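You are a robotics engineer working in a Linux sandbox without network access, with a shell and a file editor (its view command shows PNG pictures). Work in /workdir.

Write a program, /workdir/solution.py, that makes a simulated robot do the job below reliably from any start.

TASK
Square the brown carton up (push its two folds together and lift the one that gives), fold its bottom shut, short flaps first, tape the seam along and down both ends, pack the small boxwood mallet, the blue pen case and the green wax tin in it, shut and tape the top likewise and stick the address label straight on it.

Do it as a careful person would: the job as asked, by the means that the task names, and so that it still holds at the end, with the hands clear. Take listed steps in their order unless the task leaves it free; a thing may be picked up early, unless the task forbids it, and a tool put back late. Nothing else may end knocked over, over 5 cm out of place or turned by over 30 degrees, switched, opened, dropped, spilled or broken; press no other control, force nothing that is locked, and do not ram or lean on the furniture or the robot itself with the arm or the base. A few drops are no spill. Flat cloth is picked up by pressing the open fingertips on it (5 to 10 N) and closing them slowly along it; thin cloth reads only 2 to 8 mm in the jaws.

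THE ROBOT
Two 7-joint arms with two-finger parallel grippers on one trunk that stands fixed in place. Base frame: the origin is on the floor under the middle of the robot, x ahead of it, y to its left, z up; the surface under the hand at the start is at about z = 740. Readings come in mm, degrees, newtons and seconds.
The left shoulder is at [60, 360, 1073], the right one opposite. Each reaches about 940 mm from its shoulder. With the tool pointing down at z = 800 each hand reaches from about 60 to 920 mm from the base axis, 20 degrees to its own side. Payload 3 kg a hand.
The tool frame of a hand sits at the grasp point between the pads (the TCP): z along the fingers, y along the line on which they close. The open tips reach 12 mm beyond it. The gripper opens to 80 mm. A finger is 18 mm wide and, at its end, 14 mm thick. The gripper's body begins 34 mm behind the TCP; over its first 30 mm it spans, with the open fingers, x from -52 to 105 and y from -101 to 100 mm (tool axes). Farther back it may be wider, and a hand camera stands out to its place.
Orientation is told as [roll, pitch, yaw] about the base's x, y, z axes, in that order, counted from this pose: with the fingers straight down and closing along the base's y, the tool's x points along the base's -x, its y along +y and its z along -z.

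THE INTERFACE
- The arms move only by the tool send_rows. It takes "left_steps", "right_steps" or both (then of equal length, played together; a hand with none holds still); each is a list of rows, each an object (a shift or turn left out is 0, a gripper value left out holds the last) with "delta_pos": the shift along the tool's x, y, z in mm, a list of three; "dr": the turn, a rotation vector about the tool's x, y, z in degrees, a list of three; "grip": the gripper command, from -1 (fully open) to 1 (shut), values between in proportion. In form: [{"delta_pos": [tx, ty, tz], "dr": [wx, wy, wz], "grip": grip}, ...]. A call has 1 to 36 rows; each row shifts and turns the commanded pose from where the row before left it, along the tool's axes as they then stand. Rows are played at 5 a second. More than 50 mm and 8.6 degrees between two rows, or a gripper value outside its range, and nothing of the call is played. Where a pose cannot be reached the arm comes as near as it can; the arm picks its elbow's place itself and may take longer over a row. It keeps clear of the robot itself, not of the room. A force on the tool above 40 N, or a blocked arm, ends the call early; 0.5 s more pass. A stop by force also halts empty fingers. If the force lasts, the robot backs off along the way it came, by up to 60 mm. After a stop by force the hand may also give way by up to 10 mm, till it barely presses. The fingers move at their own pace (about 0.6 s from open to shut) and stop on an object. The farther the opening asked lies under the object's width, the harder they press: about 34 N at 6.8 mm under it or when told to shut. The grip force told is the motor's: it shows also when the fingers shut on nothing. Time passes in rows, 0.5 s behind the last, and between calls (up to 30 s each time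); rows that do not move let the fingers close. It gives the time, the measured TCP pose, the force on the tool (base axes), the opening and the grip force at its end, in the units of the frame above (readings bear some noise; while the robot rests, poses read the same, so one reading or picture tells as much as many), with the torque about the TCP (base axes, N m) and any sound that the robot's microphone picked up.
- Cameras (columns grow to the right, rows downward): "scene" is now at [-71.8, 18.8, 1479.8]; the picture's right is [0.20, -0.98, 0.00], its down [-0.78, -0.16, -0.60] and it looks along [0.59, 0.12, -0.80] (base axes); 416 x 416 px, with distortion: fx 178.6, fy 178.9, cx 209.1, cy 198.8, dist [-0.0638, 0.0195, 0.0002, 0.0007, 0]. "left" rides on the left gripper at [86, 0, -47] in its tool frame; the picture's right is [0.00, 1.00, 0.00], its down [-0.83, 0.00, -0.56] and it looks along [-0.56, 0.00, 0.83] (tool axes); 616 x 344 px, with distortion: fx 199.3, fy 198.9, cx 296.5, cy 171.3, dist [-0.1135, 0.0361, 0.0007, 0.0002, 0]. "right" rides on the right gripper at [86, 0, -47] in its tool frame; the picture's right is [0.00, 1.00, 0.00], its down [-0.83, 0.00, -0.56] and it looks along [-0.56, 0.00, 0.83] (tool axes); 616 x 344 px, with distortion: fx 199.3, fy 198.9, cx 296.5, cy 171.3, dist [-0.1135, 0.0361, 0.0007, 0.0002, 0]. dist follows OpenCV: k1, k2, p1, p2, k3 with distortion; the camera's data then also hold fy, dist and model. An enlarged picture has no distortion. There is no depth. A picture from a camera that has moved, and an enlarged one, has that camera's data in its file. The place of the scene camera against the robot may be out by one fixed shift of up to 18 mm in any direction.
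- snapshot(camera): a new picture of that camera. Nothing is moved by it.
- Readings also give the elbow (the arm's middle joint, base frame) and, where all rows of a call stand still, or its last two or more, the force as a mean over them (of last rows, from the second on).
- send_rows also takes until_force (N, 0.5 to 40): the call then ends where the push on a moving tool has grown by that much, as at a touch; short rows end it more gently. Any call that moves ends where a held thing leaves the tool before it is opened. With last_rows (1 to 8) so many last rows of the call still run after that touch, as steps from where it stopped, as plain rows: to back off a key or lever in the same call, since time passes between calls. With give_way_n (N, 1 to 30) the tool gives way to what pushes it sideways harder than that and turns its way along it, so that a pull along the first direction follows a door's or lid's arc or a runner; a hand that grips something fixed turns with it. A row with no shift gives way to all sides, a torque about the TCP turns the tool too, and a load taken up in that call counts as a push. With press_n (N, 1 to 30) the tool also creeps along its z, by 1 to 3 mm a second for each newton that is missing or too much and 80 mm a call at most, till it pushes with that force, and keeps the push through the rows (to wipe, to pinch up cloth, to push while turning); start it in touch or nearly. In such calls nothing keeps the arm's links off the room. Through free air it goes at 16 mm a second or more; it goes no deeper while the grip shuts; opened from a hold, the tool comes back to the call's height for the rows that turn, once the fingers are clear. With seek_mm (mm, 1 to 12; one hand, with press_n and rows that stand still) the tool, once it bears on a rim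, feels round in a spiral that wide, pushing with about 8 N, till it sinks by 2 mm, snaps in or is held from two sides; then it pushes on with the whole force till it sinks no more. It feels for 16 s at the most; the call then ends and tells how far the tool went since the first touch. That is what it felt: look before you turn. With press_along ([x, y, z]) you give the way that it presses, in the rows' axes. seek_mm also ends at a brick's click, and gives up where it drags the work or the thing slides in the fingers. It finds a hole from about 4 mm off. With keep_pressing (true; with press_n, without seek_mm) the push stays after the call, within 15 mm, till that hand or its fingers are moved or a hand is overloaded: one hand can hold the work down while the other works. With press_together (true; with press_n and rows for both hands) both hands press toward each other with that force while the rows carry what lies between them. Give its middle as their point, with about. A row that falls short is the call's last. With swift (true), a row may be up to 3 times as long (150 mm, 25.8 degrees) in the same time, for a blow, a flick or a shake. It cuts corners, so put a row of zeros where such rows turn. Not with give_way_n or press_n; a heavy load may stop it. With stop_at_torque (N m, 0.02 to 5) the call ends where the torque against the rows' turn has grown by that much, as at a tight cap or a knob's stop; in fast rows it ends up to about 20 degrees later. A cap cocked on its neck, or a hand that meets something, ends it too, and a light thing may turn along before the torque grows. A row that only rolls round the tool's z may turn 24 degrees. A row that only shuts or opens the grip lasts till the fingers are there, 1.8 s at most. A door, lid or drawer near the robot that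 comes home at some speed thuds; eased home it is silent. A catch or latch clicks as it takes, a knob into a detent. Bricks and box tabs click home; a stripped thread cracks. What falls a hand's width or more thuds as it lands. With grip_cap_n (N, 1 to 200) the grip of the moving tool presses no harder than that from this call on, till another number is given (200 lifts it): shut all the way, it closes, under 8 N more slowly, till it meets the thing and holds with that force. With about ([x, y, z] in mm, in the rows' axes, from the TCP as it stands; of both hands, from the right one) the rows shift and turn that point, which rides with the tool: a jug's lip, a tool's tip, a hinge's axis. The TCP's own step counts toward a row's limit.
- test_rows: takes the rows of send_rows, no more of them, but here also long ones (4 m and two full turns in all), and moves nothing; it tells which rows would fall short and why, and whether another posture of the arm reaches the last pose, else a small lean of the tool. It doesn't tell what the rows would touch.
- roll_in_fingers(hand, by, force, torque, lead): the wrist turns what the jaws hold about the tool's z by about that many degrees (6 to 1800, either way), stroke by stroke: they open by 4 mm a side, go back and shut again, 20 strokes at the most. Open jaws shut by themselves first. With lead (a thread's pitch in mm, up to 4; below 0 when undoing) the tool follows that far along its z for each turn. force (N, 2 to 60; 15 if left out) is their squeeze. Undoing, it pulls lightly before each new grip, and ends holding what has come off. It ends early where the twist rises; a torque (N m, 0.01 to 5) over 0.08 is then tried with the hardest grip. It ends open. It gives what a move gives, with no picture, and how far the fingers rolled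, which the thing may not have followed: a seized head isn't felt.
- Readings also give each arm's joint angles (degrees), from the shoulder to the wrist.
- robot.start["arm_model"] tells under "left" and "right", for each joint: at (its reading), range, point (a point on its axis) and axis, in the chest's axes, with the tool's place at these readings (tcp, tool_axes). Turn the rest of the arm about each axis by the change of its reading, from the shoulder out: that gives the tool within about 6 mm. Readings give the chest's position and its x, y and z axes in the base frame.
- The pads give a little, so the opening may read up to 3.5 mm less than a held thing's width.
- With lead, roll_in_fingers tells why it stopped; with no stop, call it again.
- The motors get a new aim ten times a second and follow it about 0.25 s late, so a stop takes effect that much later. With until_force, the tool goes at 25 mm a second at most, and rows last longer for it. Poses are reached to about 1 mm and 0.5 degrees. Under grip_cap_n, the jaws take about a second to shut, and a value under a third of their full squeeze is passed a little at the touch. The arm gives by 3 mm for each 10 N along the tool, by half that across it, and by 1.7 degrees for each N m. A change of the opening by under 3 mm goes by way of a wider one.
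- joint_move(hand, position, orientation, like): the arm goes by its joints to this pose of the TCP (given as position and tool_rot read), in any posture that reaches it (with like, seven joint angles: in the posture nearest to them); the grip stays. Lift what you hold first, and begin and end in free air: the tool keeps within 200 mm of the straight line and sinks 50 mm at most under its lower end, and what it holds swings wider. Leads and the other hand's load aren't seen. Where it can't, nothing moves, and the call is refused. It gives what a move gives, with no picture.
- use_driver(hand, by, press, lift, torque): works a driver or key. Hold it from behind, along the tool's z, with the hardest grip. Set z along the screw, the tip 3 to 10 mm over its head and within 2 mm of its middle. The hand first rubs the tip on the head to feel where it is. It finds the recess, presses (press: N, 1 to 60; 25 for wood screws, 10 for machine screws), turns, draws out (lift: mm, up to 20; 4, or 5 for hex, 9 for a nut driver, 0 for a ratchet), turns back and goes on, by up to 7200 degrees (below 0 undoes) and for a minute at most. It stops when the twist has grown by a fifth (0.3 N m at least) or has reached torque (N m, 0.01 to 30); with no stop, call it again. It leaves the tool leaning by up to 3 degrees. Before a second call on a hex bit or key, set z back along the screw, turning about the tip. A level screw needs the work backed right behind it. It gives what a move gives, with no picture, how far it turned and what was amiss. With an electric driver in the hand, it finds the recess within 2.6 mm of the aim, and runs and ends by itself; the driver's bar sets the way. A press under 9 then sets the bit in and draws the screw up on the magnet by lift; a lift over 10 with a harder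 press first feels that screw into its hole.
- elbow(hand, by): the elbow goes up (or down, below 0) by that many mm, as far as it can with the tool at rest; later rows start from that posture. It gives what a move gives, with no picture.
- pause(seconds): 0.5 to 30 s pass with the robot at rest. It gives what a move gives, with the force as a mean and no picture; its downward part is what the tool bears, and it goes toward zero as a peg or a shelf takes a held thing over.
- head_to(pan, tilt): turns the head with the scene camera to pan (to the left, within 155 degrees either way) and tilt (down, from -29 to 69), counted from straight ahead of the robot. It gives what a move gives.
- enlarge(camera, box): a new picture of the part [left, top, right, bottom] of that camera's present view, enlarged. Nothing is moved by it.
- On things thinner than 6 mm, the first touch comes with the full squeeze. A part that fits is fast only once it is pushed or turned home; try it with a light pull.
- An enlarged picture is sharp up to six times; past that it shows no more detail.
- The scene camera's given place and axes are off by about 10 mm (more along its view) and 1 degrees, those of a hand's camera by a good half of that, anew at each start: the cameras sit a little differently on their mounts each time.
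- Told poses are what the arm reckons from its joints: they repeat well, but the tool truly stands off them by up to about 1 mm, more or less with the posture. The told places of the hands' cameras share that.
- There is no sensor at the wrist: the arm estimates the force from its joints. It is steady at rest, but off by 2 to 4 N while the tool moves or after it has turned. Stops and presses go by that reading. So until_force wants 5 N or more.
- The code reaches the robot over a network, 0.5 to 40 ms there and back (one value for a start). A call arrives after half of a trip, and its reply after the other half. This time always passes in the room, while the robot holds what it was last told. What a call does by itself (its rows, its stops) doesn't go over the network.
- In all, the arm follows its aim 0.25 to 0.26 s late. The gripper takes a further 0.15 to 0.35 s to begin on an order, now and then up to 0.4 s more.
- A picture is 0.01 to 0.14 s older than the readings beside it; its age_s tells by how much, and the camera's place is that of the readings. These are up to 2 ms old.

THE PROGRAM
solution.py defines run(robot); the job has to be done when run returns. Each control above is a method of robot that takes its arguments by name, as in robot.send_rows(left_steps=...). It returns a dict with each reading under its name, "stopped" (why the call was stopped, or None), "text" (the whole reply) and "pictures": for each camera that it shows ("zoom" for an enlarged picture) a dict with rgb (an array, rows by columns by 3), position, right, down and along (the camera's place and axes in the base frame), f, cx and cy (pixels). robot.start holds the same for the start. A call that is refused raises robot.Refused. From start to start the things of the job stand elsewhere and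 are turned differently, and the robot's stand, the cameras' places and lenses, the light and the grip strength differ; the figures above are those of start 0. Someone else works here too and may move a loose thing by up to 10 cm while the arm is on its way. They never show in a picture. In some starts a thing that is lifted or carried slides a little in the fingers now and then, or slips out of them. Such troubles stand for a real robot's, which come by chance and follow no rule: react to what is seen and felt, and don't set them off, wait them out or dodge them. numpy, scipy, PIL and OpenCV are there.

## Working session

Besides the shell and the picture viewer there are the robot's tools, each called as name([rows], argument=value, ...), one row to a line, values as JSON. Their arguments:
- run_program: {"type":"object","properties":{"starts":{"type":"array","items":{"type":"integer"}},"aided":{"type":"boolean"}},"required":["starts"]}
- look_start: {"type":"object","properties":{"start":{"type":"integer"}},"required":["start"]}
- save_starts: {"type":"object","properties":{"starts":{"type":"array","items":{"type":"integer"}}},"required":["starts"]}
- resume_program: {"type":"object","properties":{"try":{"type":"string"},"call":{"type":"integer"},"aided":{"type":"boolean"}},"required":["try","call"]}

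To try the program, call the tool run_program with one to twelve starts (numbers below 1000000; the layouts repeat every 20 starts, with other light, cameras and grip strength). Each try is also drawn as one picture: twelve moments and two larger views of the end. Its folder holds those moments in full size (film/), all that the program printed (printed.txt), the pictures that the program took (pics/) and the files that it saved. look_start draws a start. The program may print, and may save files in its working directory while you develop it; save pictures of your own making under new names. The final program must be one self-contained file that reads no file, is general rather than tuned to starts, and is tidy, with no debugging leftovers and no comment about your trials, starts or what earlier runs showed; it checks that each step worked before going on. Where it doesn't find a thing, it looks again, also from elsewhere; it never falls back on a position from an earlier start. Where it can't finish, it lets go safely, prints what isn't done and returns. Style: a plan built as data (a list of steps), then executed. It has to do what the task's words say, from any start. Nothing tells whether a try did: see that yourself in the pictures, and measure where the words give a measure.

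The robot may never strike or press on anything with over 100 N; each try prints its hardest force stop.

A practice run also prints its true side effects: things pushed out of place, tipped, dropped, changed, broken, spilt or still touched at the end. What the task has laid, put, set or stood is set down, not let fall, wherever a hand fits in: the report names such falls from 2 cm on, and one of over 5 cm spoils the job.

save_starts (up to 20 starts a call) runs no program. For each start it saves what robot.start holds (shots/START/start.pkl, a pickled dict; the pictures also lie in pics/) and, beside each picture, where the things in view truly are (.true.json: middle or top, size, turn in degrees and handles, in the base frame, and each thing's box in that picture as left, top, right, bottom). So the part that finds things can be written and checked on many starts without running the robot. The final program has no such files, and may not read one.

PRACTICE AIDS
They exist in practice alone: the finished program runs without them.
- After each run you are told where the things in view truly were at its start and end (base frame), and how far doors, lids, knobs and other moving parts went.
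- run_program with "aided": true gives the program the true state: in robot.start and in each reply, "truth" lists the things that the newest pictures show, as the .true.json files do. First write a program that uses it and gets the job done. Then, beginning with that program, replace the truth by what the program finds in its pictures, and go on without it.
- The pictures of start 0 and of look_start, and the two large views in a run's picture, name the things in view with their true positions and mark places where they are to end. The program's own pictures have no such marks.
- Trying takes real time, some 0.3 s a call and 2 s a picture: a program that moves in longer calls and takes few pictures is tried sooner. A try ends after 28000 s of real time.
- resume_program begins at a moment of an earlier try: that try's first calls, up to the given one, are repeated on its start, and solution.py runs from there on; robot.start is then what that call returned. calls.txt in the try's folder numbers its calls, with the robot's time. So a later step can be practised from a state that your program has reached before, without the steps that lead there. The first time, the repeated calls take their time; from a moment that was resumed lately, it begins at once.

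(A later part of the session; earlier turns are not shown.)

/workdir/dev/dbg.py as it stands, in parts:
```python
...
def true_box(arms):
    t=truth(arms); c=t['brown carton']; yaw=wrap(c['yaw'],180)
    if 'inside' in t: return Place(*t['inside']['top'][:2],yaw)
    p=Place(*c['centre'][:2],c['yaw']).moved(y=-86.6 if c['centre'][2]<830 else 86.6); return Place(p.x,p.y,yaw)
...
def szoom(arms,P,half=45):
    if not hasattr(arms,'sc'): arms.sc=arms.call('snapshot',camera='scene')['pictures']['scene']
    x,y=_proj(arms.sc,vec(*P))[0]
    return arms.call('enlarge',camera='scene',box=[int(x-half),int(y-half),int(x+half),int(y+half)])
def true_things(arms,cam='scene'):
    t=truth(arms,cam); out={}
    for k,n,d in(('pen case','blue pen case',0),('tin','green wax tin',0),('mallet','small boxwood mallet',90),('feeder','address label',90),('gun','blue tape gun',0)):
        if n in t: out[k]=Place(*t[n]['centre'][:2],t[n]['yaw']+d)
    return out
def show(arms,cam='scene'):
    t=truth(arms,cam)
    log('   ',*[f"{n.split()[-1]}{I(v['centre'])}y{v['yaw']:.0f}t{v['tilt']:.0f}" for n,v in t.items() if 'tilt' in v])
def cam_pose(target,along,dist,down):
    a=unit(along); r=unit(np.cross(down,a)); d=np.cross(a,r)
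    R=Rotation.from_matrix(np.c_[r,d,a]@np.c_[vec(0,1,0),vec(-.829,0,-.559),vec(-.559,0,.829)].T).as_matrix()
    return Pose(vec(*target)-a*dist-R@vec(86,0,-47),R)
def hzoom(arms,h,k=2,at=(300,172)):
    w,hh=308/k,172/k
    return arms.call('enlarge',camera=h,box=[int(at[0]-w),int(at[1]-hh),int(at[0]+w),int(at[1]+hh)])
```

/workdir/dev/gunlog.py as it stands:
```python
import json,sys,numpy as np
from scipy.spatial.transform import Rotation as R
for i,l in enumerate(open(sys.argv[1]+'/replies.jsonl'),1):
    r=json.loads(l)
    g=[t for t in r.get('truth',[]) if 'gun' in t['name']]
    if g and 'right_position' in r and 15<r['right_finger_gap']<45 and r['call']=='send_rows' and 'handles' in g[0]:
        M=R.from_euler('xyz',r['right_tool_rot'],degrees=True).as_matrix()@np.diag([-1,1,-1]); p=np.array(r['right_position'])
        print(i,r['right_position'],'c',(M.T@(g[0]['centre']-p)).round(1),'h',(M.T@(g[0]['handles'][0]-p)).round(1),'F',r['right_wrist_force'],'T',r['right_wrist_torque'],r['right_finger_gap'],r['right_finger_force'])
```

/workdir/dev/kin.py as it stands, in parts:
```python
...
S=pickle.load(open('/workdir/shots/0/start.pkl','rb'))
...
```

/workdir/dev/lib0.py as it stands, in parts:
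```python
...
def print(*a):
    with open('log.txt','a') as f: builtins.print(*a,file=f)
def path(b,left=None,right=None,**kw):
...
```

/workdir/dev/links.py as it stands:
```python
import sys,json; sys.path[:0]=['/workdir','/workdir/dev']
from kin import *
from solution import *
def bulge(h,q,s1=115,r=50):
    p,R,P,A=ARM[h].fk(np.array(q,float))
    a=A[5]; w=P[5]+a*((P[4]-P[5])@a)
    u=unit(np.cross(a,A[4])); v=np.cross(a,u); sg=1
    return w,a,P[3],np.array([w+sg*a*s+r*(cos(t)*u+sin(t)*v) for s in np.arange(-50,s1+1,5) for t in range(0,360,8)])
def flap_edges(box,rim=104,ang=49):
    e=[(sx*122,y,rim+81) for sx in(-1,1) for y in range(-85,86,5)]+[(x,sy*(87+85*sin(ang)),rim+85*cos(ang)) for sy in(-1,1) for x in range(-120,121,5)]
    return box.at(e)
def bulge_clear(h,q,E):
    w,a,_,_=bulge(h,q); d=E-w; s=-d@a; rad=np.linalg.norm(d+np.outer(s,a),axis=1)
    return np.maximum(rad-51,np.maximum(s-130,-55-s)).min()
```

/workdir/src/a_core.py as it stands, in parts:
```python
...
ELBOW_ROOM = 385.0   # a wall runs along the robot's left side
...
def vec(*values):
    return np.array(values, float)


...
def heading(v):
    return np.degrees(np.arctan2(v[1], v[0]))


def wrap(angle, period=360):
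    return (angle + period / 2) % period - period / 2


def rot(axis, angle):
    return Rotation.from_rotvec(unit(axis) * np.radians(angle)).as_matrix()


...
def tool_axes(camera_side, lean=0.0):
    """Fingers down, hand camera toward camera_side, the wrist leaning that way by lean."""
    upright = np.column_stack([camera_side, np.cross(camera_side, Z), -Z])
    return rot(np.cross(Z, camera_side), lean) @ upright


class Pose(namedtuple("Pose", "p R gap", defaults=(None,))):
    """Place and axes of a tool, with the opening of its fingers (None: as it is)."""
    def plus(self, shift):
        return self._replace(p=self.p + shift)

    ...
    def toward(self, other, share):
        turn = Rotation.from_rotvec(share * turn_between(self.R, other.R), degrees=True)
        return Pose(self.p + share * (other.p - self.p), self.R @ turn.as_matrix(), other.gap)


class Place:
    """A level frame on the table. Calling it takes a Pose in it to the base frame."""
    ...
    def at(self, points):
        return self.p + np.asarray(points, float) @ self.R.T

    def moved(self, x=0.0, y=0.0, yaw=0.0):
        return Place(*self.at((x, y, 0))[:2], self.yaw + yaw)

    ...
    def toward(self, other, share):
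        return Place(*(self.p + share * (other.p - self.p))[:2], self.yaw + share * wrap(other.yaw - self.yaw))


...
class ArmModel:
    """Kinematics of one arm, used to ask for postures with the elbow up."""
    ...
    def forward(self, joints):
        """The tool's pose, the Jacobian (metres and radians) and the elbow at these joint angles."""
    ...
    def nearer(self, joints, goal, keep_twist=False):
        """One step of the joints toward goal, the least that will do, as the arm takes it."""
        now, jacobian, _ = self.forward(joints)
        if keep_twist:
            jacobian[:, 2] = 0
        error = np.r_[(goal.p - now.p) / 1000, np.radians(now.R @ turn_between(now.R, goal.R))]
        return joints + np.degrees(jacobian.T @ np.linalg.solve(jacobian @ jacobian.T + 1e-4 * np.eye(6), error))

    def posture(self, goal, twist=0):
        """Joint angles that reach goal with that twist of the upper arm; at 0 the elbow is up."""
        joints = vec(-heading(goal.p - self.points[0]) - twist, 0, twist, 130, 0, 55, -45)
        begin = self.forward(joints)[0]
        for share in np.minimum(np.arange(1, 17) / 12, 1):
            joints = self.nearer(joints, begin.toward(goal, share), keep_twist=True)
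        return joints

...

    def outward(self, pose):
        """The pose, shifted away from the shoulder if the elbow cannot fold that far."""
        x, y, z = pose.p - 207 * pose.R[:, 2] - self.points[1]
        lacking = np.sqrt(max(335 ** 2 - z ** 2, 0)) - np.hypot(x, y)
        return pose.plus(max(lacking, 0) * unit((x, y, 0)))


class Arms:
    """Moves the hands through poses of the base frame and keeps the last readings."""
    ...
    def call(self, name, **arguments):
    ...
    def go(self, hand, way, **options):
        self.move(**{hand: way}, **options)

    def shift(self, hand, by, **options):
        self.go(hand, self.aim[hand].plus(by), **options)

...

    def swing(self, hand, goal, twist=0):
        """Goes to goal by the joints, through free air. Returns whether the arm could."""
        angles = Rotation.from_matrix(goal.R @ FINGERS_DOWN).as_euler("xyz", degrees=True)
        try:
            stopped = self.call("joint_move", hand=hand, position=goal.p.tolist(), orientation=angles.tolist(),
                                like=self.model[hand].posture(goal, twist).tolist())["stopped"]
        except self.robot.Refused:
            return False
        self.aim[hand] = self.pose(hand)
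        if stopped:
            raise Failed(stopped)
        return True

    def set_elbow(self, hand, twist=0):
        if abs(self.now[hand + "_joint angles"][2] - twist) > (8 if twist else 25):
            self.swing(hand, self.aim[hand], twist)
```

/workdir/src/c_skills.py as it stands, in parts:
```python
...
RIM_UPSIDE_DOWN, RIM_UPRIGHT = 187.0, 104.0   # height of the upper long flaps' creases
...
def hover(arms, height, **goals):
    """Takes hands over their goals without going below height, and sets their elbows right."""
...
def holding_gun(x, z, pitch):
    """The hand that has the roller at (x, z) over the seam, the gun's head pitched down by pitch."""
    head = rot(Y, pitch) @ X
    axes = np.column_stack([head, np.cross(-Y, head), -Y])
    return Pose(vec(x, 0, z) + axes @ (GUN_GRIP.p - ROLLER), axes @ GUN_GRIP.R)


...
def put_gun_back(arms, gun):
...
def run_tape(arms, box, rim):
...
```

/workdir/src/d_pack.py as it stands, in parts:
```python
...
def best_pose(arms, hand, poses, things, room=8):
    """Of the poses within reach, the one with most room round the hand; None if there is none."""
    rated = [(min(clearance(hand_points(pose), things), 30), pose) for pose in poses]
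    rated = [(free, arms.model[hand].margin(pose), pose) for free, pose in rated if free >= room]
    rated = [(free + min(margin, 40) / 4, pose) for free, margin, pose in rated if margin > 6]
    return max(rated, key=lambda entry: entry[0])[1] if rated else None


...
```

```bash
cd /workdir && python3 - <<'E'
s=open('/workdir/src/a_core.py').read()
a=s.index('    def posture('); b=s.index('    def outward(')
s=s[:a]+'''    def posture(self, goal, twist=0, roll=0):
        """Joint angles for goal with that twist of the upper arm (0: elbow up) and about that roll of the forearm."""
        joints = vec(-heading(goal.p - self.points[0]) - twist, 10, twist, 130, roll, 55, -45)
        begin = self.forward(joints)[0]
        for share in np.minimum(np.arange(1, 17) / 12, 1):
            joints = self.nearer(joints, begin.toward(goal, share), keep_twist=True)
        middle = self.range.mean(axis=1)
        return middle + wrap(joints - middle)

    def margin(self, joints, way):
        """How far the arm, led from joints along way, stays from its limits, a straight wrist and the wall."""
        least = np.inf
        for pose in way:
            joints = self.nearer(self.nearer(joints, pose), pose)
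            reached, _, elbow = self.forward(joints)
            limits = [*(joints - self.range[:, 0]), *(self.range[:, 1] - joints), abs(joints[5]), ELBOW_ROOM - elbow[1]]
            least = min(least, min(limits) - np.linalg.norm(reached.p - pose.p))
        return least

    def best_posture(self, way):
        """The margin and the joint angles of the best posture to begin way in."""
        postures = [self.posture(way[0], twist, roll) for twist in (0, -30, 30, -55, 55) for roll in (0, -130, 130)]
        return max(((self.margin(joints, way), joints) for joints in postures), key=lambda entry: entry[0])

'''+s[b:]
s=s.replace('def swing(self, hand, goal, twist=0):','def swing(self, hand, goal, like=None):').replace('''        try:
            stopped = self.call("joint_move"''','''        like = self.model[hand].posture(goal) if like is None else like
        try:
            stopped = self.call("joint_move"''').replace('like=self.model[hand].posture(goal, twist).tolist()','like=like.tolist()').replace('self.swing(hand, self.aim[hand], twist)','self.swing(hand, self.aim[hand], self.model[hand].posture(self.aim[hand], twist))')
open('/workdir/src/a_core.py','w').write(s)
s=open('/workdir/src/d_pack.py').read()
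s=s.replace('arms.model[hand].margin(pose)','model.margin(model.posture(pose), [pose])').replace('''    rated = [(min(clear''','''    model = arms.model[hand]
    rated = [(min(clear''')
open('/workdir/src/d_pack.py','w').write(s)
E
dev/mk; python3 - <<'E'
import sys; sys.path.insert(0,'dev')
from links import *
M=ArmModel(S['arm_model']['left'],vec(0,0,1073),np.eye(3))
for f in((596,258,-101),(596,235,-90),(574,280,-105),(635,304,-120),(587,287,-108),(616,334,-86),(682,320,-95),(722,108,-89),(647,153,-113),(767,204,-77),(801,287,-102),(860,200,-115)):
    F=Place(f[0],f[1],f[2]+90).moved(-26); o=''
    for sd in(1,-1):
        way=[F(Pose(vec(x,0,z),rot(Y,35-90)@tool_axes(sd*Y))) for x,z in((-80,190),(-80,150),(-80,110),(-80,82),(-47,82),(-70,110),(-70,150),(-70,190))]
        m,q=M.best_posture(way); o+=f' {m:.0f} {q.round().astype(int).tolist()}'
    print(f,o)
E
```

```text
(596, 258, -101)  -16 [11, -7, 0, 154, 179, 22, 90] -16 [11, -7, 0, 154, 179, 22, -90]
(596, 235, -90)  9 [-12, -7, 30, 153, -148, 23, 74] 9 [-12, -7, 30, 153, -148, 23, -106]
(574, 280, -105)  -5 [7, -11, 0, 159, 164, 23, 101] -5 [7, -11, 0, 159, 164, 23, -79]
(635, 304, -120)  -4 [52, -2, -55, 149, 122, 30, 122] 17 [27, -1, -30, 149, 122, 31, -57]
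(587, 287, -108)  2 [5, -9, 0, 157, 154, 24, 107] 2 [5, -9, 0, 157, 154, 24, -73]
(616, 334, -86)  -4 [4, -6, 0, 152, -162, 23, 78] -4 [4, -6, 0, 152, -162, 23, -102]
(682, 320, -95)  -7 [60, 7, -55, 140, 171, 20, 104] -7 [60, 7, -55, 140, 171, 20, -76]
(722, 108, -89)  29 [-4, 18, 30, 127, -122, 32, 44] 29 [-4, 18, 30, 127, -122, 32, -136]
(647, 153, -113)  -4 [75, 7, -55, 141, 165, 20, 107] -3 [75, 7, -55, 141, 165, 20, -73]
(767, 204, -77)  27 [-10, 21, 30, 124, -116, 35, 41] 27 [-10, 21, 30, 124, -116, 35, -139]
(801, 287, -102)  1 [6, 21, 0, 115, 157, 12, 109] 10 [60, 33, -55, 121, 140, 26, -31]
(860, 200, -115)  3 [59, 45, -55, 109, 128, 36, -198] 23 [38, 34, -30, 106, 125, 24, -31]
```

```bash
cd /workdir && dev/mk; python3 - <<'E'
import sys; sys.path.insert(0,'dev')
from links import *
M=ArmModel(S['arm_model']['left'],vec(0,0,1073),np.eye(3))
for f in((596,258,-101),(596,235,-90),(574,280,-105),(635,304,-120),(587,287,-108),(616,334,-86),(682,320,-95),(722,108,-89),(647,153,-113),(767,204,-77),(801,287,-102),(860,200,-115)):
    F=Place(f[0],f[1],f[2]+90).moved(-26); o=''
    for be in(-30,-15,15,30):
      o+=f' | {be}:'
      for sd in(1,-1):
        way=[F(Pose(vec(x,0,z),rot(Y,35-90)@tool_axes(sd*Y,sd*be))) for x,z in((-80,190),(-80,150),(-80,110),(-80,82),(-47,82),(-70,110),(-70,150),(-70,190))]
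        m,q=M.best_posture(way); o+=f' {m:.0f}'
    print(f,o)
E
dev/mk - <<'E'
def run(robot):
    arms=Arms(robot); box=true_box(arms); log(box.x,box.y,box.yaw); rim=RIM_UPRIGHT
    run_tape(arms,box,RIM_UPRIGHT)
    arms.shift('right',120*Z); arms.shift('left',60*Z)
    arms.go('right',box(holding_gun(-40,rim+80,80)).plus(-150*Y))
    put_gun_back(arms,Place(423,-416,10))
    hover(arms,300,left=Pose(vec(420,330,1050),tool_axes(Y)))
    show(arms); szoom(arms,box.at((0,0,100)))
E
```

```text
(596, 258, -101)  | -30: 17 17 | -15: 12 12 | 15: 1 12 | 30: -25 16
(596, 235, -90)  | -30: 21 21 | -15: 19 19 | 15: -13 -13 | 30: -8 13
(574, 280, -105)  | -30: 12 12 | -15: 0 0 | 15: -9 13 | 30: -27 6
(635, 304, -120)  | -30: -7 -7 | -15: 3 3 | 15: -23 18 | 30: -18 32
(587, 287, -108)  | -30: 14 14 | -15: -7 -7 | 15: -9 15 | 30: -25 -1
(616, 334, -86)  | -30: 20 20 | -15: 19 19 | 15: 0 0 | 30: -14 15
(682, 320, -95)  | -30: 30 30 | -15: 11 11 | 15: -8 16 | 30: -12 30
(722, 108, -89)  | -30: 54 54 | -15: 48 48 | 15: 4 3 | 30: 0 4
(647, 153, -113)  | -30: 30 30 | -15: 8 8 | 15: -8 20 | 30: -12 30
(767, 204, -77)  | -30: 56 53 | -15: 51 51 | 15: 6 6 | 30: 0 0
(801, 287, -102)  | -30: 31 31 | -15: 6 6 | 15: -2 30 | 30: 2 46
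(860, 200, -115)  | -30: 21 21 | -15: 2 8 | 15: 6 41 | 30: 9 46
```

resume_program(try="044_start0", call=266, aided=true)

```text
start 0: the program ran to its end; ended at 609 s after 41 calls; force stops 0; side effects: none; picture: runs/047_start0/film.png
truly, at the start (base frame, mm): brown carton middle [410.0, -5.0, 742.0], turned -90.0 degrees; small boxwood mallet middle [299.0, 252.0, 765.0], turned 0.0 degrees; brown carton inside top [365.0, -5.0, 828.0], turned -90.0 degrees; blue pen case middle [463.0, 255.0, 752.0], turned -88.0 degrees; green wax tin middle [385.0, 210.0, 752.0], turned -90.0 degrees; address label middle [570.0, 235.0, 815.0], turned -90.0 degrees; brown carton left wall middle [410.0, 30.0, 749.0], turned to 2.0 degrees (shut 90.0, open 0.0); brown carton left bottom flap middle [320.0, 30.0, 749.0], turned to 0.0 degrees (shut 90.0, open 0.0); brown carton left top flap middle [500.0, 30.0, 749.0], turned to 0.0 degrees (shut 90.0, open 0.0); brown carton front bottom flap middle [316.0, -5.0, 742.0], turned to 0.0 degrees (shut 90.0, open 0.0); brown carton front top flap middle [504.0, -5.0, 742.0], turned to 0.0 degrees (shut 90.0, open 0.0); brown carton back wall middle [410.0, -175.0, 752.0], turned to 178.0 degrees (shut 90.0, open 0.0); label feeder middle [596.0, 235.0, 777.0], turned -90.0 degrees; brown carton back bottom flap middle [316.0, -175.0, 752.0], turned to 0.0 degrees (shut 90.0, open 0.0); brown carton back top flap middle [504.0, -175.0, 752.0], turned to 0.0 degrees (shut 90.0, open 0.0)
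truly, at the end (base frame, mm): brown carton middle [549.0, 77.0, 792.0], turned 0.0 degrees; address label middle [571.0, 263.0, 815.0], turned -101.0 degrees; blue tape gun middle [423.0, -415.0, 769.0], turned 10.0 degrees; label feeder middle [596.0, 258.0, 777.0], turned -101.0 degrees; brown carton front top flap middle [549.0, 34.0, 843.0], turned to 90.3 degrees (shut 90.0, open 0.0); brown carton left top flap middle [471.0, -10.0, 839.0], turned to 90.0 degrees (shut 90.0, open 0.0); brown carton back wall middle [550.0, -97.0, 792.0], turned to 90.1 degrees (shut 90.0, open 0.0); brown carton left wall middle [427.0, -11.0, 792.0], turned to 89.9 degrees (shut 90.0, open 0.0); brown carton back top flap middle [550.0, -54.0, 843.0], turned to 90.2 degrees (shut 90.0, open 0.0)
truly, parts that move: brown carton left wall turns from 90 (shut) to 0 (open) degrees: 2 at the start, 2 to 89.9 on the way, 89.9 at the end; brown carton left bottom flap turns from 90 (shut) to 0 (open) degrees: 0 at the start, 0 to 0 on the way, 0 at the end; brown carton left top flap turns from 90 (shut) to 0 (open) degrees: 0 at the start, 0 to 90 on the way, 90 at the end; brown carton front bottom flap turns from 90 (shut) to 0 (open) degrees: 0 at the start, 0 to 0 on the way, 0 at the end; brown carton front top flap turns from 90 (shut) to 0 (open) degrees: 0 at the start, 0 to 90.3 on the way, 90.3 at the end; brown carton back wall turns from 90 (shut) to 0 (open) degrees: 178 at the start, 90.1 to 178 on the way, 90.1 at the end; brown carton back bottom flap turns from 90 (shut) to 0 (open) degrees: 0 at the start, 0 to 0 on the way, 0 at the end; brown carton back top flap turns from 90 (shut) to 0 (open) degrees: 0 at the start, 0 to 90.3 on the way, 90.2 at the end
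```

```bash
cd /workdir && dev/out 3 | tail -24
```

```text
17 run_tape t562 lF[-3,2,17] r[585,-12,1040] F[5,0,9] g22 heard: rip
18 run_tape t564 l[466,-10,885] F[-1,3,5] g60 rF[3,-1,10] 
19 run_tape t565 l[446,10,934] F[-2,1,6] g60 rF[4,1,10] 
20 swing t570 l[498,111,930] F[1,1,3] g60 q[20,3,4,140,60,37,-116] rF[3,1,9] 
21 run_tape t572 l[568,66,877] F[1,2,2] g80 rF[2,2,10] 
22 run_tape t574 l[568,51,859] F[-3,2,16] g80 rF[3,1,10] 
23 run_tape t579 lF[-3,2,17] r[315,-11,1001] F[2,1,4] g22 heard: rip, rip, rip
24 run_tape t582 lF[-3,2,16] r[294,-11,985] F[3,1,1] g22 
25 run_tape t584 lF[0,2,17] r[302,-12,982] F[-3,0,0] g22 C[549,77,792]y0t90 heard: rip
26 run_tape t586 lF[0,1,17] r[302,-11,942] F[-2,0,1] g22 heard: rip, snap, rip
27 run_tape t588 lF[0,0,17] r[315,-11,951] F[-2,1,1] g22 
28 run_tape t590 lF[0,1,16] r[327,-11,959] F[-2,0,0] g22 heard: snap
29 run_tape t592 lF[0,1,16] r[299,-12,960] F[4,0,0] g22 
30 run t593 lF[0,2,16] r[298,-11,1080] F[3,1,-1] g22 
31 run t594 l[568,52,914] F[0,1,2] g80 
32 run t596 r[510,-162,1112] F[4,2,0] g22 
33 put_gun_back t600 r[385,-439,1062] F[1,2,-3] g22 
34 put_gun_back t602 r[384,-438,788] F[1,0,-3] g22 
35 put_gun_back t603 r[384,-439,772] F[0,0,-4] g22 
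36 put_gun_back t604 r[384,-439,772] F[1,0,1] g52 
37 put_gun_back t606 r[385,-439,972] F[1,-1,2] g52 
38 hover t609 l[420,330,1050] F[0,0,3] g80 
    carton[549,77,792]y0t90 tin[548,-25,779]y-171t0 label[571,263,815]y-101t0 gun[423,-415,769]y10t0 feeder[596,258,777]y-101t0
307 609.4 s enlarge
```

View /workdir/view/m.png

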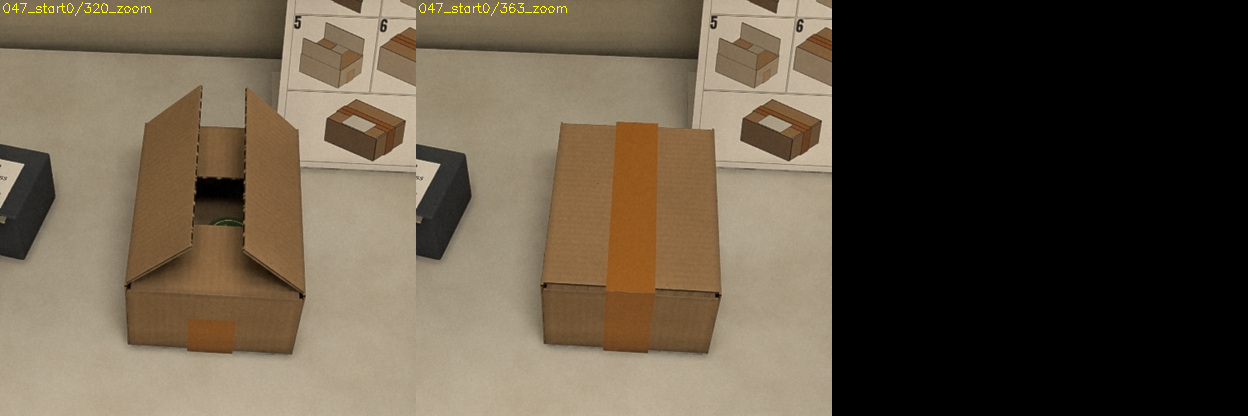

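```bash
cd /workdir && for r in 036 037; do grep -E "run_tape|run " runs/${r}_start0/log.txt | tail -16 | sed 's/lF[^ ]* //' | cut -c1-150; echo; done; python3 dev/gunlog.py 047 | tail -22 | head -14; dev/mk - <<'E'
def run(robot):
    arms=Arms(robot); box=true_box(arms); th=true_things(arms); F=th['feeder']; M=arms.model['left']
    szoom(arms,box.at((-124,0,70)),20)
    R=rot(Y,35-90)@tool_axes(Y,-25)
    at=lambda x,z,g=None: F(Pose(vec(x,0,z),R,g))
    way=[at(-80,190,36),at(-80,150),at(-80,110),at(-80,82),at(-49,82)]
    m,q=M.best_posture(way); log(m,q); log(arms.swing('left',way[0],q))
    p=cam_pose(F.at((-20,0,85)),(0,1,-.55),260,-Z); hover(arms,280,right=p); arms.go('right',p)
    arms.go('left',way[:-1],step=20); arms.go('left',way[-1],step=6); hzoom(arms,'right',3)
    arms.go('left',[at(-49,82,g) for g in(28,20,12,6,0,0,0)]); hzoom(arms,'right',3); show(arms,'right')
    for x,z in((-55,95),(-55,120),(-60,160),(-70,220)):
        arms.go('left',at(x,z),step=5,dwell=2); hzoom(arms,'right',2); show(arms,'right')
    hzoom(arms,'left',1.05)
E
```

```text
5 run_tape t198 r[697,-14,1070] F[2,0,1] g22 
6 run_tape t201 r[676,-14,1070] F[7,1,0] g22 heard: rip
7 run_tape t203 r[676,-14,1109] F[7,0,-1] g22 
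8 run_tape t207 r[631,-12,1129] F[2,2,0] g22 
13 run_tape t214 r[580,-12,1126] F[4,2,7] g22 heard: rip
14 run_tape t215 l[464,-7,967] F[0,0,0] g61 rF[3,1,8] ft:2 
15 run_tape t219 l[567,68,958] F[3,0,-2] g80 rF[4,2,7] 
16 run_tape t221 l[568,53,944] F[-1,-1,16] g80 rF[3,2,8] ft:1 
17 run_tape t226 r[307,-7,1086] F[3,2,7] g22 heard: rip, rip, rip
18 run_tape t229 r[286,-6,1071] F[4,1,1] g22 C[548,77,876]y179t90 
19 run_tape t230 r[295,-7,1068] F[-1,2,0] g22 heard: rip
20 run_tape t233 r[295,-6,1028] F[-1,1,0] g22 heard: rip
23 run_tape t235 r[309,-6,1038] F[-2,2,0] g22 heard: rip
24 run_tape t236 r[295,-6,1038] F[3,1,0] g22 
25 run_tape t238 r[280,-6,1039] F[3,0,-1] g22 

15 run_tape t216 l[464,-8,967] F[2,0,0] g60 rF[3,2,10] C[547,77,876]y179t90 bt:0 
16 run_tape t220 l[567,67,959] F[3,0,-2] g80 rF[2,2,11] lt:1 
17 run_tape t222 l[567,52,944] F[-2,-1,16] g80 rF[2,0,10] C[547,76,876]y179t90 
18 run_tape t227 r[308,-7,1086] F[2,2,6] g22 heard: rip, rip, rip
19 run_tape t230 r[288,-7,1070] F[3,2,0] g22 
20 run_tape t232 r[296,-6,1067] F[-3,1,0] g22 C[548,76,876]y179t90 heard: rip
21 run_tape t234 r[297,-6,1027] F[-1,3,1] g22 heard: rip
22 run_tape t236 r[310,-7,1037] F[-1,0,0] g22 
23 run_tape t238 r[322,-7,1045] F[-1,1,-1] g22 C[548,77,876]y179t90 heard: snap
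24 run_tape t239 r[308,-7,1045] F[4,1,1] g22 
25 run_tape t240 r[293,-7,1046] F[3,2,0] g22 
28 run t242 r[293,-8,1165] F[3,1,1] g22 C[548,76,876]y179t90 bt:1 
29 run t243 l[567,51,996] F[4,-1,-2] g80 C[548,77,876]y179t90 bt:0 ft:2 
30 run t245 r[507,-162,1195] F[3,1,0] g22 
37 run t256 l[684,5,988] F[4,-1,-3] g80 
39 run t258 l[585,104,1068] F[3,-2,-3] g80 
Traceback (most recent call last):
  File "/workdir/dev/gunlog.py", line 3, in <module>
    for i,l in enumerate(open(sys.argv[1]+'/replies.jsonl'),1):
                         ~~~~^^^^^^^^^^^^^^^^^^^^^^^^^^^^^^
FileNotFoundError: [Errno 2] No such file or directory: '047/replies.jsonl'
```

resume_program(try="047_start0", call=307, aided=true)

```text
start 0: the program crashed; ended at 621 s after 8 calls; force stops 0; side effects: order box back top is still touched; picture: runs/048_start0/film.png
truly, at the start (base frame, mm): brown carton middle [410.0, -5.0, 742.0], turned -90.0 degrees; small boxwood mallet middle [299.0, 252.0, 765.0], turned 0.0 degrees; brown carton inside top [365.0, -5.0, 828.0], turned -90.0 degrees; blue pen case middle [463.0, 255.0, 752.0], turned -88.0 degrees; green wax tin middle [385.0, 210.0, 752.0], turned -90.0 degrees; address label middle [570.0, 235.0, 815.0], turned -90.0 degrees; brown carton left wall middle [410.0, 30.0, 749.0], turned to 2.0 degrees (shut 90.0, open 0.0); brown carton left bottom flap middle [320.0, 30.0, 749.0], turned to 0.0 degrees (shut 90.0, open 0.0); brown carton left top flap middle [500.0, 30.0, 749.0], turned to 0.0 degrees (shut 90.0, open 0.0); brown carton front bottom flap middle [316.0, -5.0, 742.0], turned to 0.0 degrees (shut 90.0, open 0.0); brown carton front top flap middle [504.0, -5.0, 742.0], turned to 0.0 degrees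 (shut 90.0, open 0.0); brown carton back wall middle [410.0, -175.0, 752.0], turned to 178.0 degrees (shut 90.0, open 0.0); label feeder middle [596.0, 235.0, 777.0], turned -90.0 degrees; brown carton back bottom flap middle [316.0, -175.0, 752.0], turned to 0.0 degrees (shut 90.0, open 0.0); brown carton back top flap middle [504.0, -175.0, 752.0], turned to 0.0 degrees (shut 90.0, open 0.0)
truly, at the end (base frame, mm): brown carton middle [550.0, 78.0, 792.0], turned 0.0 degrees; address label middle [571.0, 263.0, 815.0], turned -101.0 degrees; brown carton front top flap middle [550.0, 34.0, 843.0], turned to 90.3 degrees (shut 90.0, open 0.0); brown carton left top flap middle [472.0, -10.0, 839.0], turned to 90.0 degrees (shut 90.0, open 0.0); brown carton back top flap middle [551.0, -53.0, 843.0], turned to 90.2 degrees (shut 90.0, open 0.0); label feeder middle [596.0, 258.0, 777.0], turned -101.0 degrees; brown carton left wall middle [429.0, -10.0, 792.0], turned to 89.9 degrees (shut 90.0, open 0.0); brown carton left bottom flap middle [472.0, -10.0, 745.0], turned to 89.7 degrees (shut 90.0, open 0.0); brown carton back wall middle [551.0, -96.0, 792.0], turned to 90.1 degrees (shut 90.0, open 0.0)
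truly, parts that move: brown carton left wall turns from 90 (shut) to 0 (open) degrees: 2 at the start, 2 to 89.9 on the way, 89.9 at the end; brown carton left bottom flap turns from 90 (shut) to 0 (open) degrees: 0 at the start, 0 to 89.7 on the way, 89.7 at the end; brown carton left top flap turns from 90 (shut) to 0 (open) degrees: 0 at the start, 0 to 90 on the way, 90 at the end; brown carton front bottom flap turns from 90 (shut) to 0 (open) degrees: 0 at the start, 0 to 0 on the way, 0 at the end; brown carton front top flap turns from 90 (shut) to 0 (open) degrees: 0 at the start, 0 to 90.3 on the way, 90.3 at the end; brown carton back wall turns from 90 (shut) to 0 (open) degrees: 178 at the start, 90.1 to 178 on the way, 90.1 at the end; brown carton back bottom flap turns from 90 (shut) to 0 (open) degrees: 0 at the start, 0 to 0 on the way, 0 at the end; brown carton back top flap turns from 90 (shut) to 0 (open) degrees: 0 at the start, 0 to 90.3 on the way, 90.2 at the end
Traceback (most recent call last):
  File "solution.py", line 717, in run
    p=cam_pose(F.at((-20,0,85)),(0,1,-.55),260,-Z); hover(arms,280,right=p); arms.go('right',p)
                                                                             ~~~~~~~^^^^^^^^^^^
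  File "solution.py", line 252, in go
    self.move(**{hand: way}, **options)
    ~~~~~~~~~^^^^^^^^^^^^^^^^^^^^^^^^^^
  File "solution.py", line 249, in move
    raise Failed(stopped)
<run_path>.Failed: stopped in row 4 (right hand): the arm was blocked (hand on something outside); the commanded pose is now the measured one
```

```bash
cd /workdir && dev/out 3 | sed 's/carton\[[^ ]* //; s/tin\[[^ ]* //; s/gun\[[^ ]* //'
```

```text
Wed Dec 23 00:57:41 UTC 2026
16.82154598140131 [ -13.09761404   -8.32431801   30.          157.17845402 -125.67631962
   34.0177373    48.35302087]
5 swing t614 l[493,278,930] F[-1,0,0] g80 q[-12,-8,29,157,-126,34,48] C[549,77,792]y0t90 bt:90 ft:90 lb:90 lt:90 lw:90 
True
6 hover t618 r[553,94,1020] F[3,-1,5] g52 
7 swing t620 r[551,94,1020] F[2,1,3] g52 q[27,24,2,118,116,77,34] 
8 run t621 r[553,95,907] F[3,-1,5] g52 C[550,78,792]y0t90 stopped in row 4 (right hand): the arm was blocked (hand on something outside); the commanded pose is now the measured one
315 621.0 s send_rows
```

View /workdir/view/m.png

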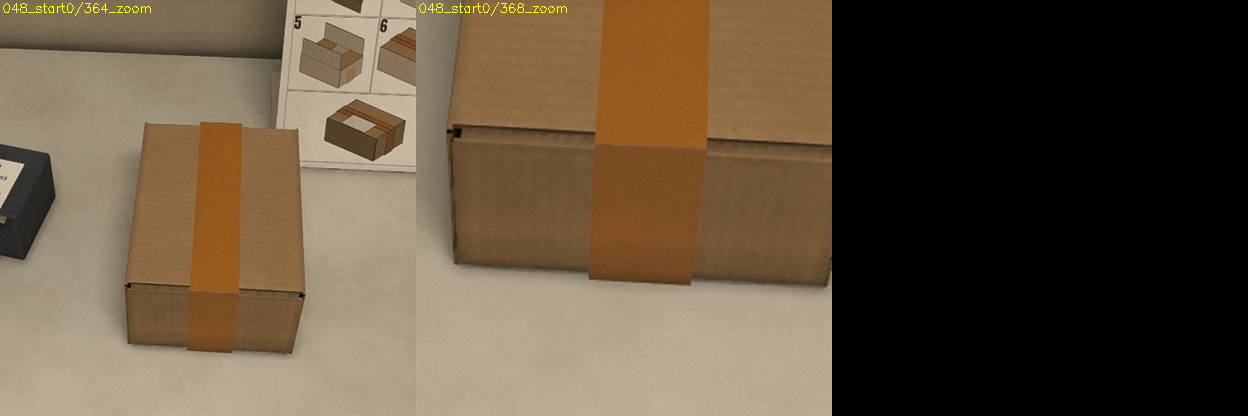

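```bash
cd /workdir && ls && cat src/a_core.py
```

```text
__pycache__
dev
pics
runs
shots
solution.py
src
start0
view
"""Squares a flat carton up, tapes its bottom, packs it, tapes its top and labels it.

Lengths are in mm, angles in degrees, forces in N. Heights in a Place count from the table.
"""
from collections import namedtuple

import cv2
import numpy as np
from scipy import ndimage, optimize
from scipy.spatial.transform import Rotation

# ---------------------------------------------------------------- geometry

X, Y, Z = np.eye(3)
TABLE = 740.0
HANDS = ("left", "right")
SIDE = {"left": 1, "right": -1}
ELBOW_ROOM = 385.0   # a wall runs along the robot's left side
FINGERS_DOWN = np.diag([-1.0, 1.0, -1.0])


class Failed(Exception):
    """A step did not work."""


def vec(*values):
    return np.array(values, float)


def unit(v):
    return np.asarray(v, float) / np.linalg.norm(v)


def sin(angle):
    return np.sin(np.radians(angle))


def cos(angle):
    return np.cos(np.radians(angle))


def heading(v):
    return np.degrees(np.arctan2(v[1], v[0]))


def wrap(angle, period=360):
    return (angle + period / 2) % period - period / 2


def rot(axis, angle):
    return Rotation.from_rotvec(unit(axis) * np.radians(angle)).as_matrix()


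def turn_between(a, b):
    """The rotation vector that takes axes a to axes b, in a's own axes."""
    return Rotation.from_matrix(a.T @ b).as_rotvec(degrees=True)


def tool_axes(camera_side, lean=0.0):
    """Fingers down, hand camera toward camera_side, the wrist leaning that way by lean."""
    upright = np.column_stack([camera_side, np.cross(camera_side, Z), -Z])
    return rot(np.cross(Z, camera_side), lean) @ upright


class Pose(namedtuple("Pose", "p R gap", defaults=(None,))):
    """Place and axes of a tool, with the opening of its fingers (None: as it is)."""

    def plus(self, shift):
        return self._replace(p=self.p + shift)

    def with_gap(self, gap):
        return self._replace(gap=gap)

    def toward(self, other, share):
        turn = Rotation.from_rotvec(share * turn_between(self.R, other.R), degrees=True)
        return Pose(self.p + share * (other.p - self.p), self.R @ turn.as_matrix(), other.gap)


class Place:
    """A level frame on the table. Calling it takes a Pose in it to the base frame."""

    def __init__(self, x, y, yaw=0.0):
        self.x, self.y, self.yaw = float(x), float(y), float(yaw)
        self.p, self.R = vec(x, y, TABLE), rot(Z, yaw)

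    def __call__(self, pose):
        return Pose(self.at(pose.p), self.R @ pose.R, pose.gap)

    def at(self, points):
        return self.p + np.asarray(points, float) @ self.R.T

    def moved(self, x=0.0, y=0.0, yaw=0.0):
        return Place(*self.at((x, y, 0))[:2], self.yaw + yaw)

    def inside(self, pose):
        return Pose((pose.p - self.p) @ self.R, self.R.T @ pose.R, pose.gap)

    def toward(self, other, share):
        return Place(*(self.p + share * (other.p - self.p))[:2], self.yaw + share * wrap(other.yaw - self.yaw))


# ---------------------------------------------------------------- the arms

class ArmModel:
    """Kinematics of one arm, used to ask for postures with the elbow up."""

    def __init__(self, model, chest, chest_axes):
        self.at, self.range = np.array(model["at"]), np.array(model["range"])
        self.points = chest + np.array(model["point"]) @ chest_axes
        self.axes = np.array(model["axis"]) @ chest_axes
        self.tcp = chest + np.array(model["tcp"]) @ chest_axes
        self.tool = (np.array(model["tool_axes"]) @ chest_axes).T

    def forward(self, joints):
        """The tool's pose, the Jacobian (metres and radians) and the elbow at these joint angles."""
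        R, t, lines = np.eye(3), np.zeros(3), []
        for point, axis, angle in zip(self.points, self.axes, joints - self.at):
            lines.append((R @ point + t, R @ axis))
            turn = rot(axis, angle)
            R, t = R @ turn, t + R @ (point - turn @ point)
        tcp = R @ self.tcp + t
        jacobian = np.array([np.r_[np.cross(a, tcp - p) / 1000, a] for p, a in lines]).T
        return Pose(tcp, R @ self.tool), jacobian, lines[3][0]

    def nearer(self, joints, goal, keep_twist=False):
        """One step of the joints toward goal, the least that will do, as the arm takes it."""
        now, jacobian, _ = self.forward(joints)
        if keep_twist:
            jacobian[:, 2] = 0
        error = np.r_[(goal.p - now.p) / 1000, np.radians(now.R @ turn_between(now.R, goal.R))]
        return joints + np.degrees(jacobian.T @ np.linalg.solve(jacobian @ jacobian.T + 1e-4 * np.eye(6), error))

    def posture(self, goal, twist=0, roll=0):
        """Joint angles for goal with that twist of the upper arm (0: elbow up) and about that roll of the forearm."""
        joints = vec(-heading(goal.p - self.points[0]) - twist, 10, twist, 130, roll, 55, -45)
        begin = self.forward(joints)[0]
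        for share in np.minimum(np.arange(1, 17) / 12, 1):
            joints = self.nearer(joints, begin.toward(goal, share), keep_twist=True)
        middle = self.range.mean(axis=1)
        return middle + wrap(joints - middle)

    def margin(self, joints, way):
        """How far the arm, led from joints along way, stays from its limits, a straight wrist and the wall."""
        least = np.inf
        for pose in way:
            joints = self.nearer(self.nearer(joints, pose), pose)
            reached, _, elbow = self.forward(joints)
            limits = [*(joints - self.range[:, 0]), *(self.range[:, 1] - joints), abs(joints[5]), ELBOW_ROOM - elbow[1]]
            least = min(least, min(limits) - np.linalg.norm(reached.p - pose.p))
        return least

    def best_posture(self, way):
        """The margin and the joint angles of the best posture to begin way in."""
        postures = [self.posture(way[0], twist, roll) for twist in (0, -30, 30, -55, 55) for roll in (0, -130, 130)]
        return max(((self.margin(joints, way), joints) for joints in postures), key=lambda entry: entry[0])

    def outward(self, pose):
        """The pose, shifted away from the shoulder if the elbow cannot fold that far."""
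        x, y, z = pose.p - 207 * pose.R[:, 2] - self.points[1]
        lacking = np.sqrt(max(335 ** 2 - z ** 2, 0)) - np.hypot(x, y)
        return pose.plus(max(lacking, 0) * unit((x, y, 0)))


class Arms:
    """Moves the hands through poses of the base frame and keeps the last readings."""

    def __init__(self, robot):
        self.robot, self.now, self.heard = robot, robot.start, []
        self.aim = {hand: self.pose(hand) for hand in HANDS}
        chest = np.array(self.now["chest position"]), np.array(self.now["chest axes"])
        self.model = {hand: ArmModel(robot.start["arm_model"][hand], *chest) for hand in HANDS}

    def pose(self, hand):
        turn = Rotation.from_euler("xyz", self.now[hand + "_tool_rot"], degrees=True)
        return Pose(vec(*self.now[hand + "_position"]), turn.as_matrix() @ FINGERS_DOWN)

    def force(self, hand):
        return vec(*self.now[hand + "_wrist_force"])

    def gap(self, hand):
        return self.now[hand + "_finger_gap"]

    def call(self, name, **arguments):
        reply = getattr(self.robot, name)(**arguments)
        if "left_position" in reply:
            self.now = reply
        for line in reply["text"].splitlines():
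            if line.startswith("heard:"):
                self.heard += [sound.strip() for sound in line[6:].split(",")]
        return reply

    def wait(self, seconds):
        self.call("pause", seconds=seconds)

    def try_move(self, left=None, right=None, step=40.0, turn=8.0, dwell=0, **options):
        """Takes each hand through its pose or list of poses. Returns why it stopped early, or None."""
        ways = {hand: [self.aim[hand]] + ([way] if isinstance(way, Pose) else list(way))
                for hand, way in zip(HANDS, (left, right)) if way is not None}
        rows = []
        for i in range(1, len(next(iter(ways.values())))):
            legs = {hand: way[i - 1:i + 1] for hand, way in ways.items()}
            count = 1 + int(max(max(np.linalg.norm(b.p - a.p) / step, np.linalg.norm(turn_between(a.R, b.R)) / turn)
                                for a, b in legs.values()) - 1e-6)
            rows += [{hand: a.toward(b, k / count) for hand, (a, b) in legs.items()} for k in range(1, count + 1)]
        rows += rows[-1:] * dwell
        while rows:
            count = self._rows_with_elbow_in(rows[:36])
            if count == 0:
                self.swing("left", self.aim["left"])
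                count = self._rows_with_elbow_in(rows[:36])
            stopped = self._send(rows[:count], options) if count else "the left elbow has no room"
            if stopped:
                return stopped
            rows = rows[count:]
        return None

    def _rows_with_elbow_in(self, rows):
        """How many rows can be played before the left elbow swings out toward the wall."""
        model, joints = self.model["left"], vec(*self.now["left_joint angles"])
        limit = max(ELBOW_ROOM, model.forward(joints)[2][1] + 3)
        for count, row in enumerate(rows if "left" in rows[0] else ()):
            joints = model.nearer(model.nearer(joints, row["left"]), row["left"])
            if model.forward(joints)[2][1] > limit:
                return count
        return len(rows)

    def _send(self, rows, options):
        steps = {hand: [] for hand in rows[0]}
        for row in rows:
            for hand, pose in row.items():
                last, self.aim[hand] = self.aim[hand], pose.with_gap(None)
                steps[hand].append({"delta_pos": (last.R.T @ (pose.p - last.p)).tolist(),
                                    "dr": turn_between(last.R, pose.R).tolist()})
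                if pose.gap is not None:
                    steps[hand][-1]["grip"] = float(np.clip(1 - pose.gap / 40, -1, 1))
        stopped = self.call("send_rows", **{hand + "_steps": s for hand, s in steps.items()}, **options)["stopped"]
        for hand in HANDS:
            miss = np.linalg.norm(self.pose(hand).p - self.aim[hand].p)
            short = hand in steps and miss > 4 + 0.5 * np.linalg.norm(self.force(hand))
            if stopped or short:
                self.aim[hand] = self.pose(hand)
            if short and not stopped:
                return f"the {hand} hand fell {miss:.0f} mm short"
        return stopped

    def move(self, left=None, right=None, **options):
        stopped = self.try_move(left, right, **options)
        if stopped:
            raise Failed(stopped)

    def go(self, hand, way, **options):
        self.move(**{hand: way}, **options)

    def shift(self, hand, by, **options):
        self.go(hand, self.aim[hand].plus(by), **options)

    def grip(self, hand, gap):
        self.go(hand, self.aim[hand].with_gap(gap))

    def swing(self, hand, goal, like=None):
        """Goes to goal by the joints, through free air. Returns whether the arm could."""
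        angles = Rotation.from_matrix(goal.R @ FINGERS_DOWN).as_euler("xyz", degrees=True)
        like = self.model[hand].posture(goal) if like is None else like
        try:
            stopped = self.call("joint_move", hand=hand, position=goal.p.tolist(), orientation=angles.tolist(),
                                like=like.tolist())["stopped"]
        except self.robot.Refused:
            return False
        self.aim[hand] = self.pose(hand)
        if stopped:
            raise Failed(stopped)
        return True

    def set_elbow(self, hand, twist=0):
        if abs(self.now[hand + "_joint angles"][2] - twist) > (8 if twist else 25):
            self.swing(hand, self.aim[hand], self.model[hand].posture(self.aim[hand], twist))
```

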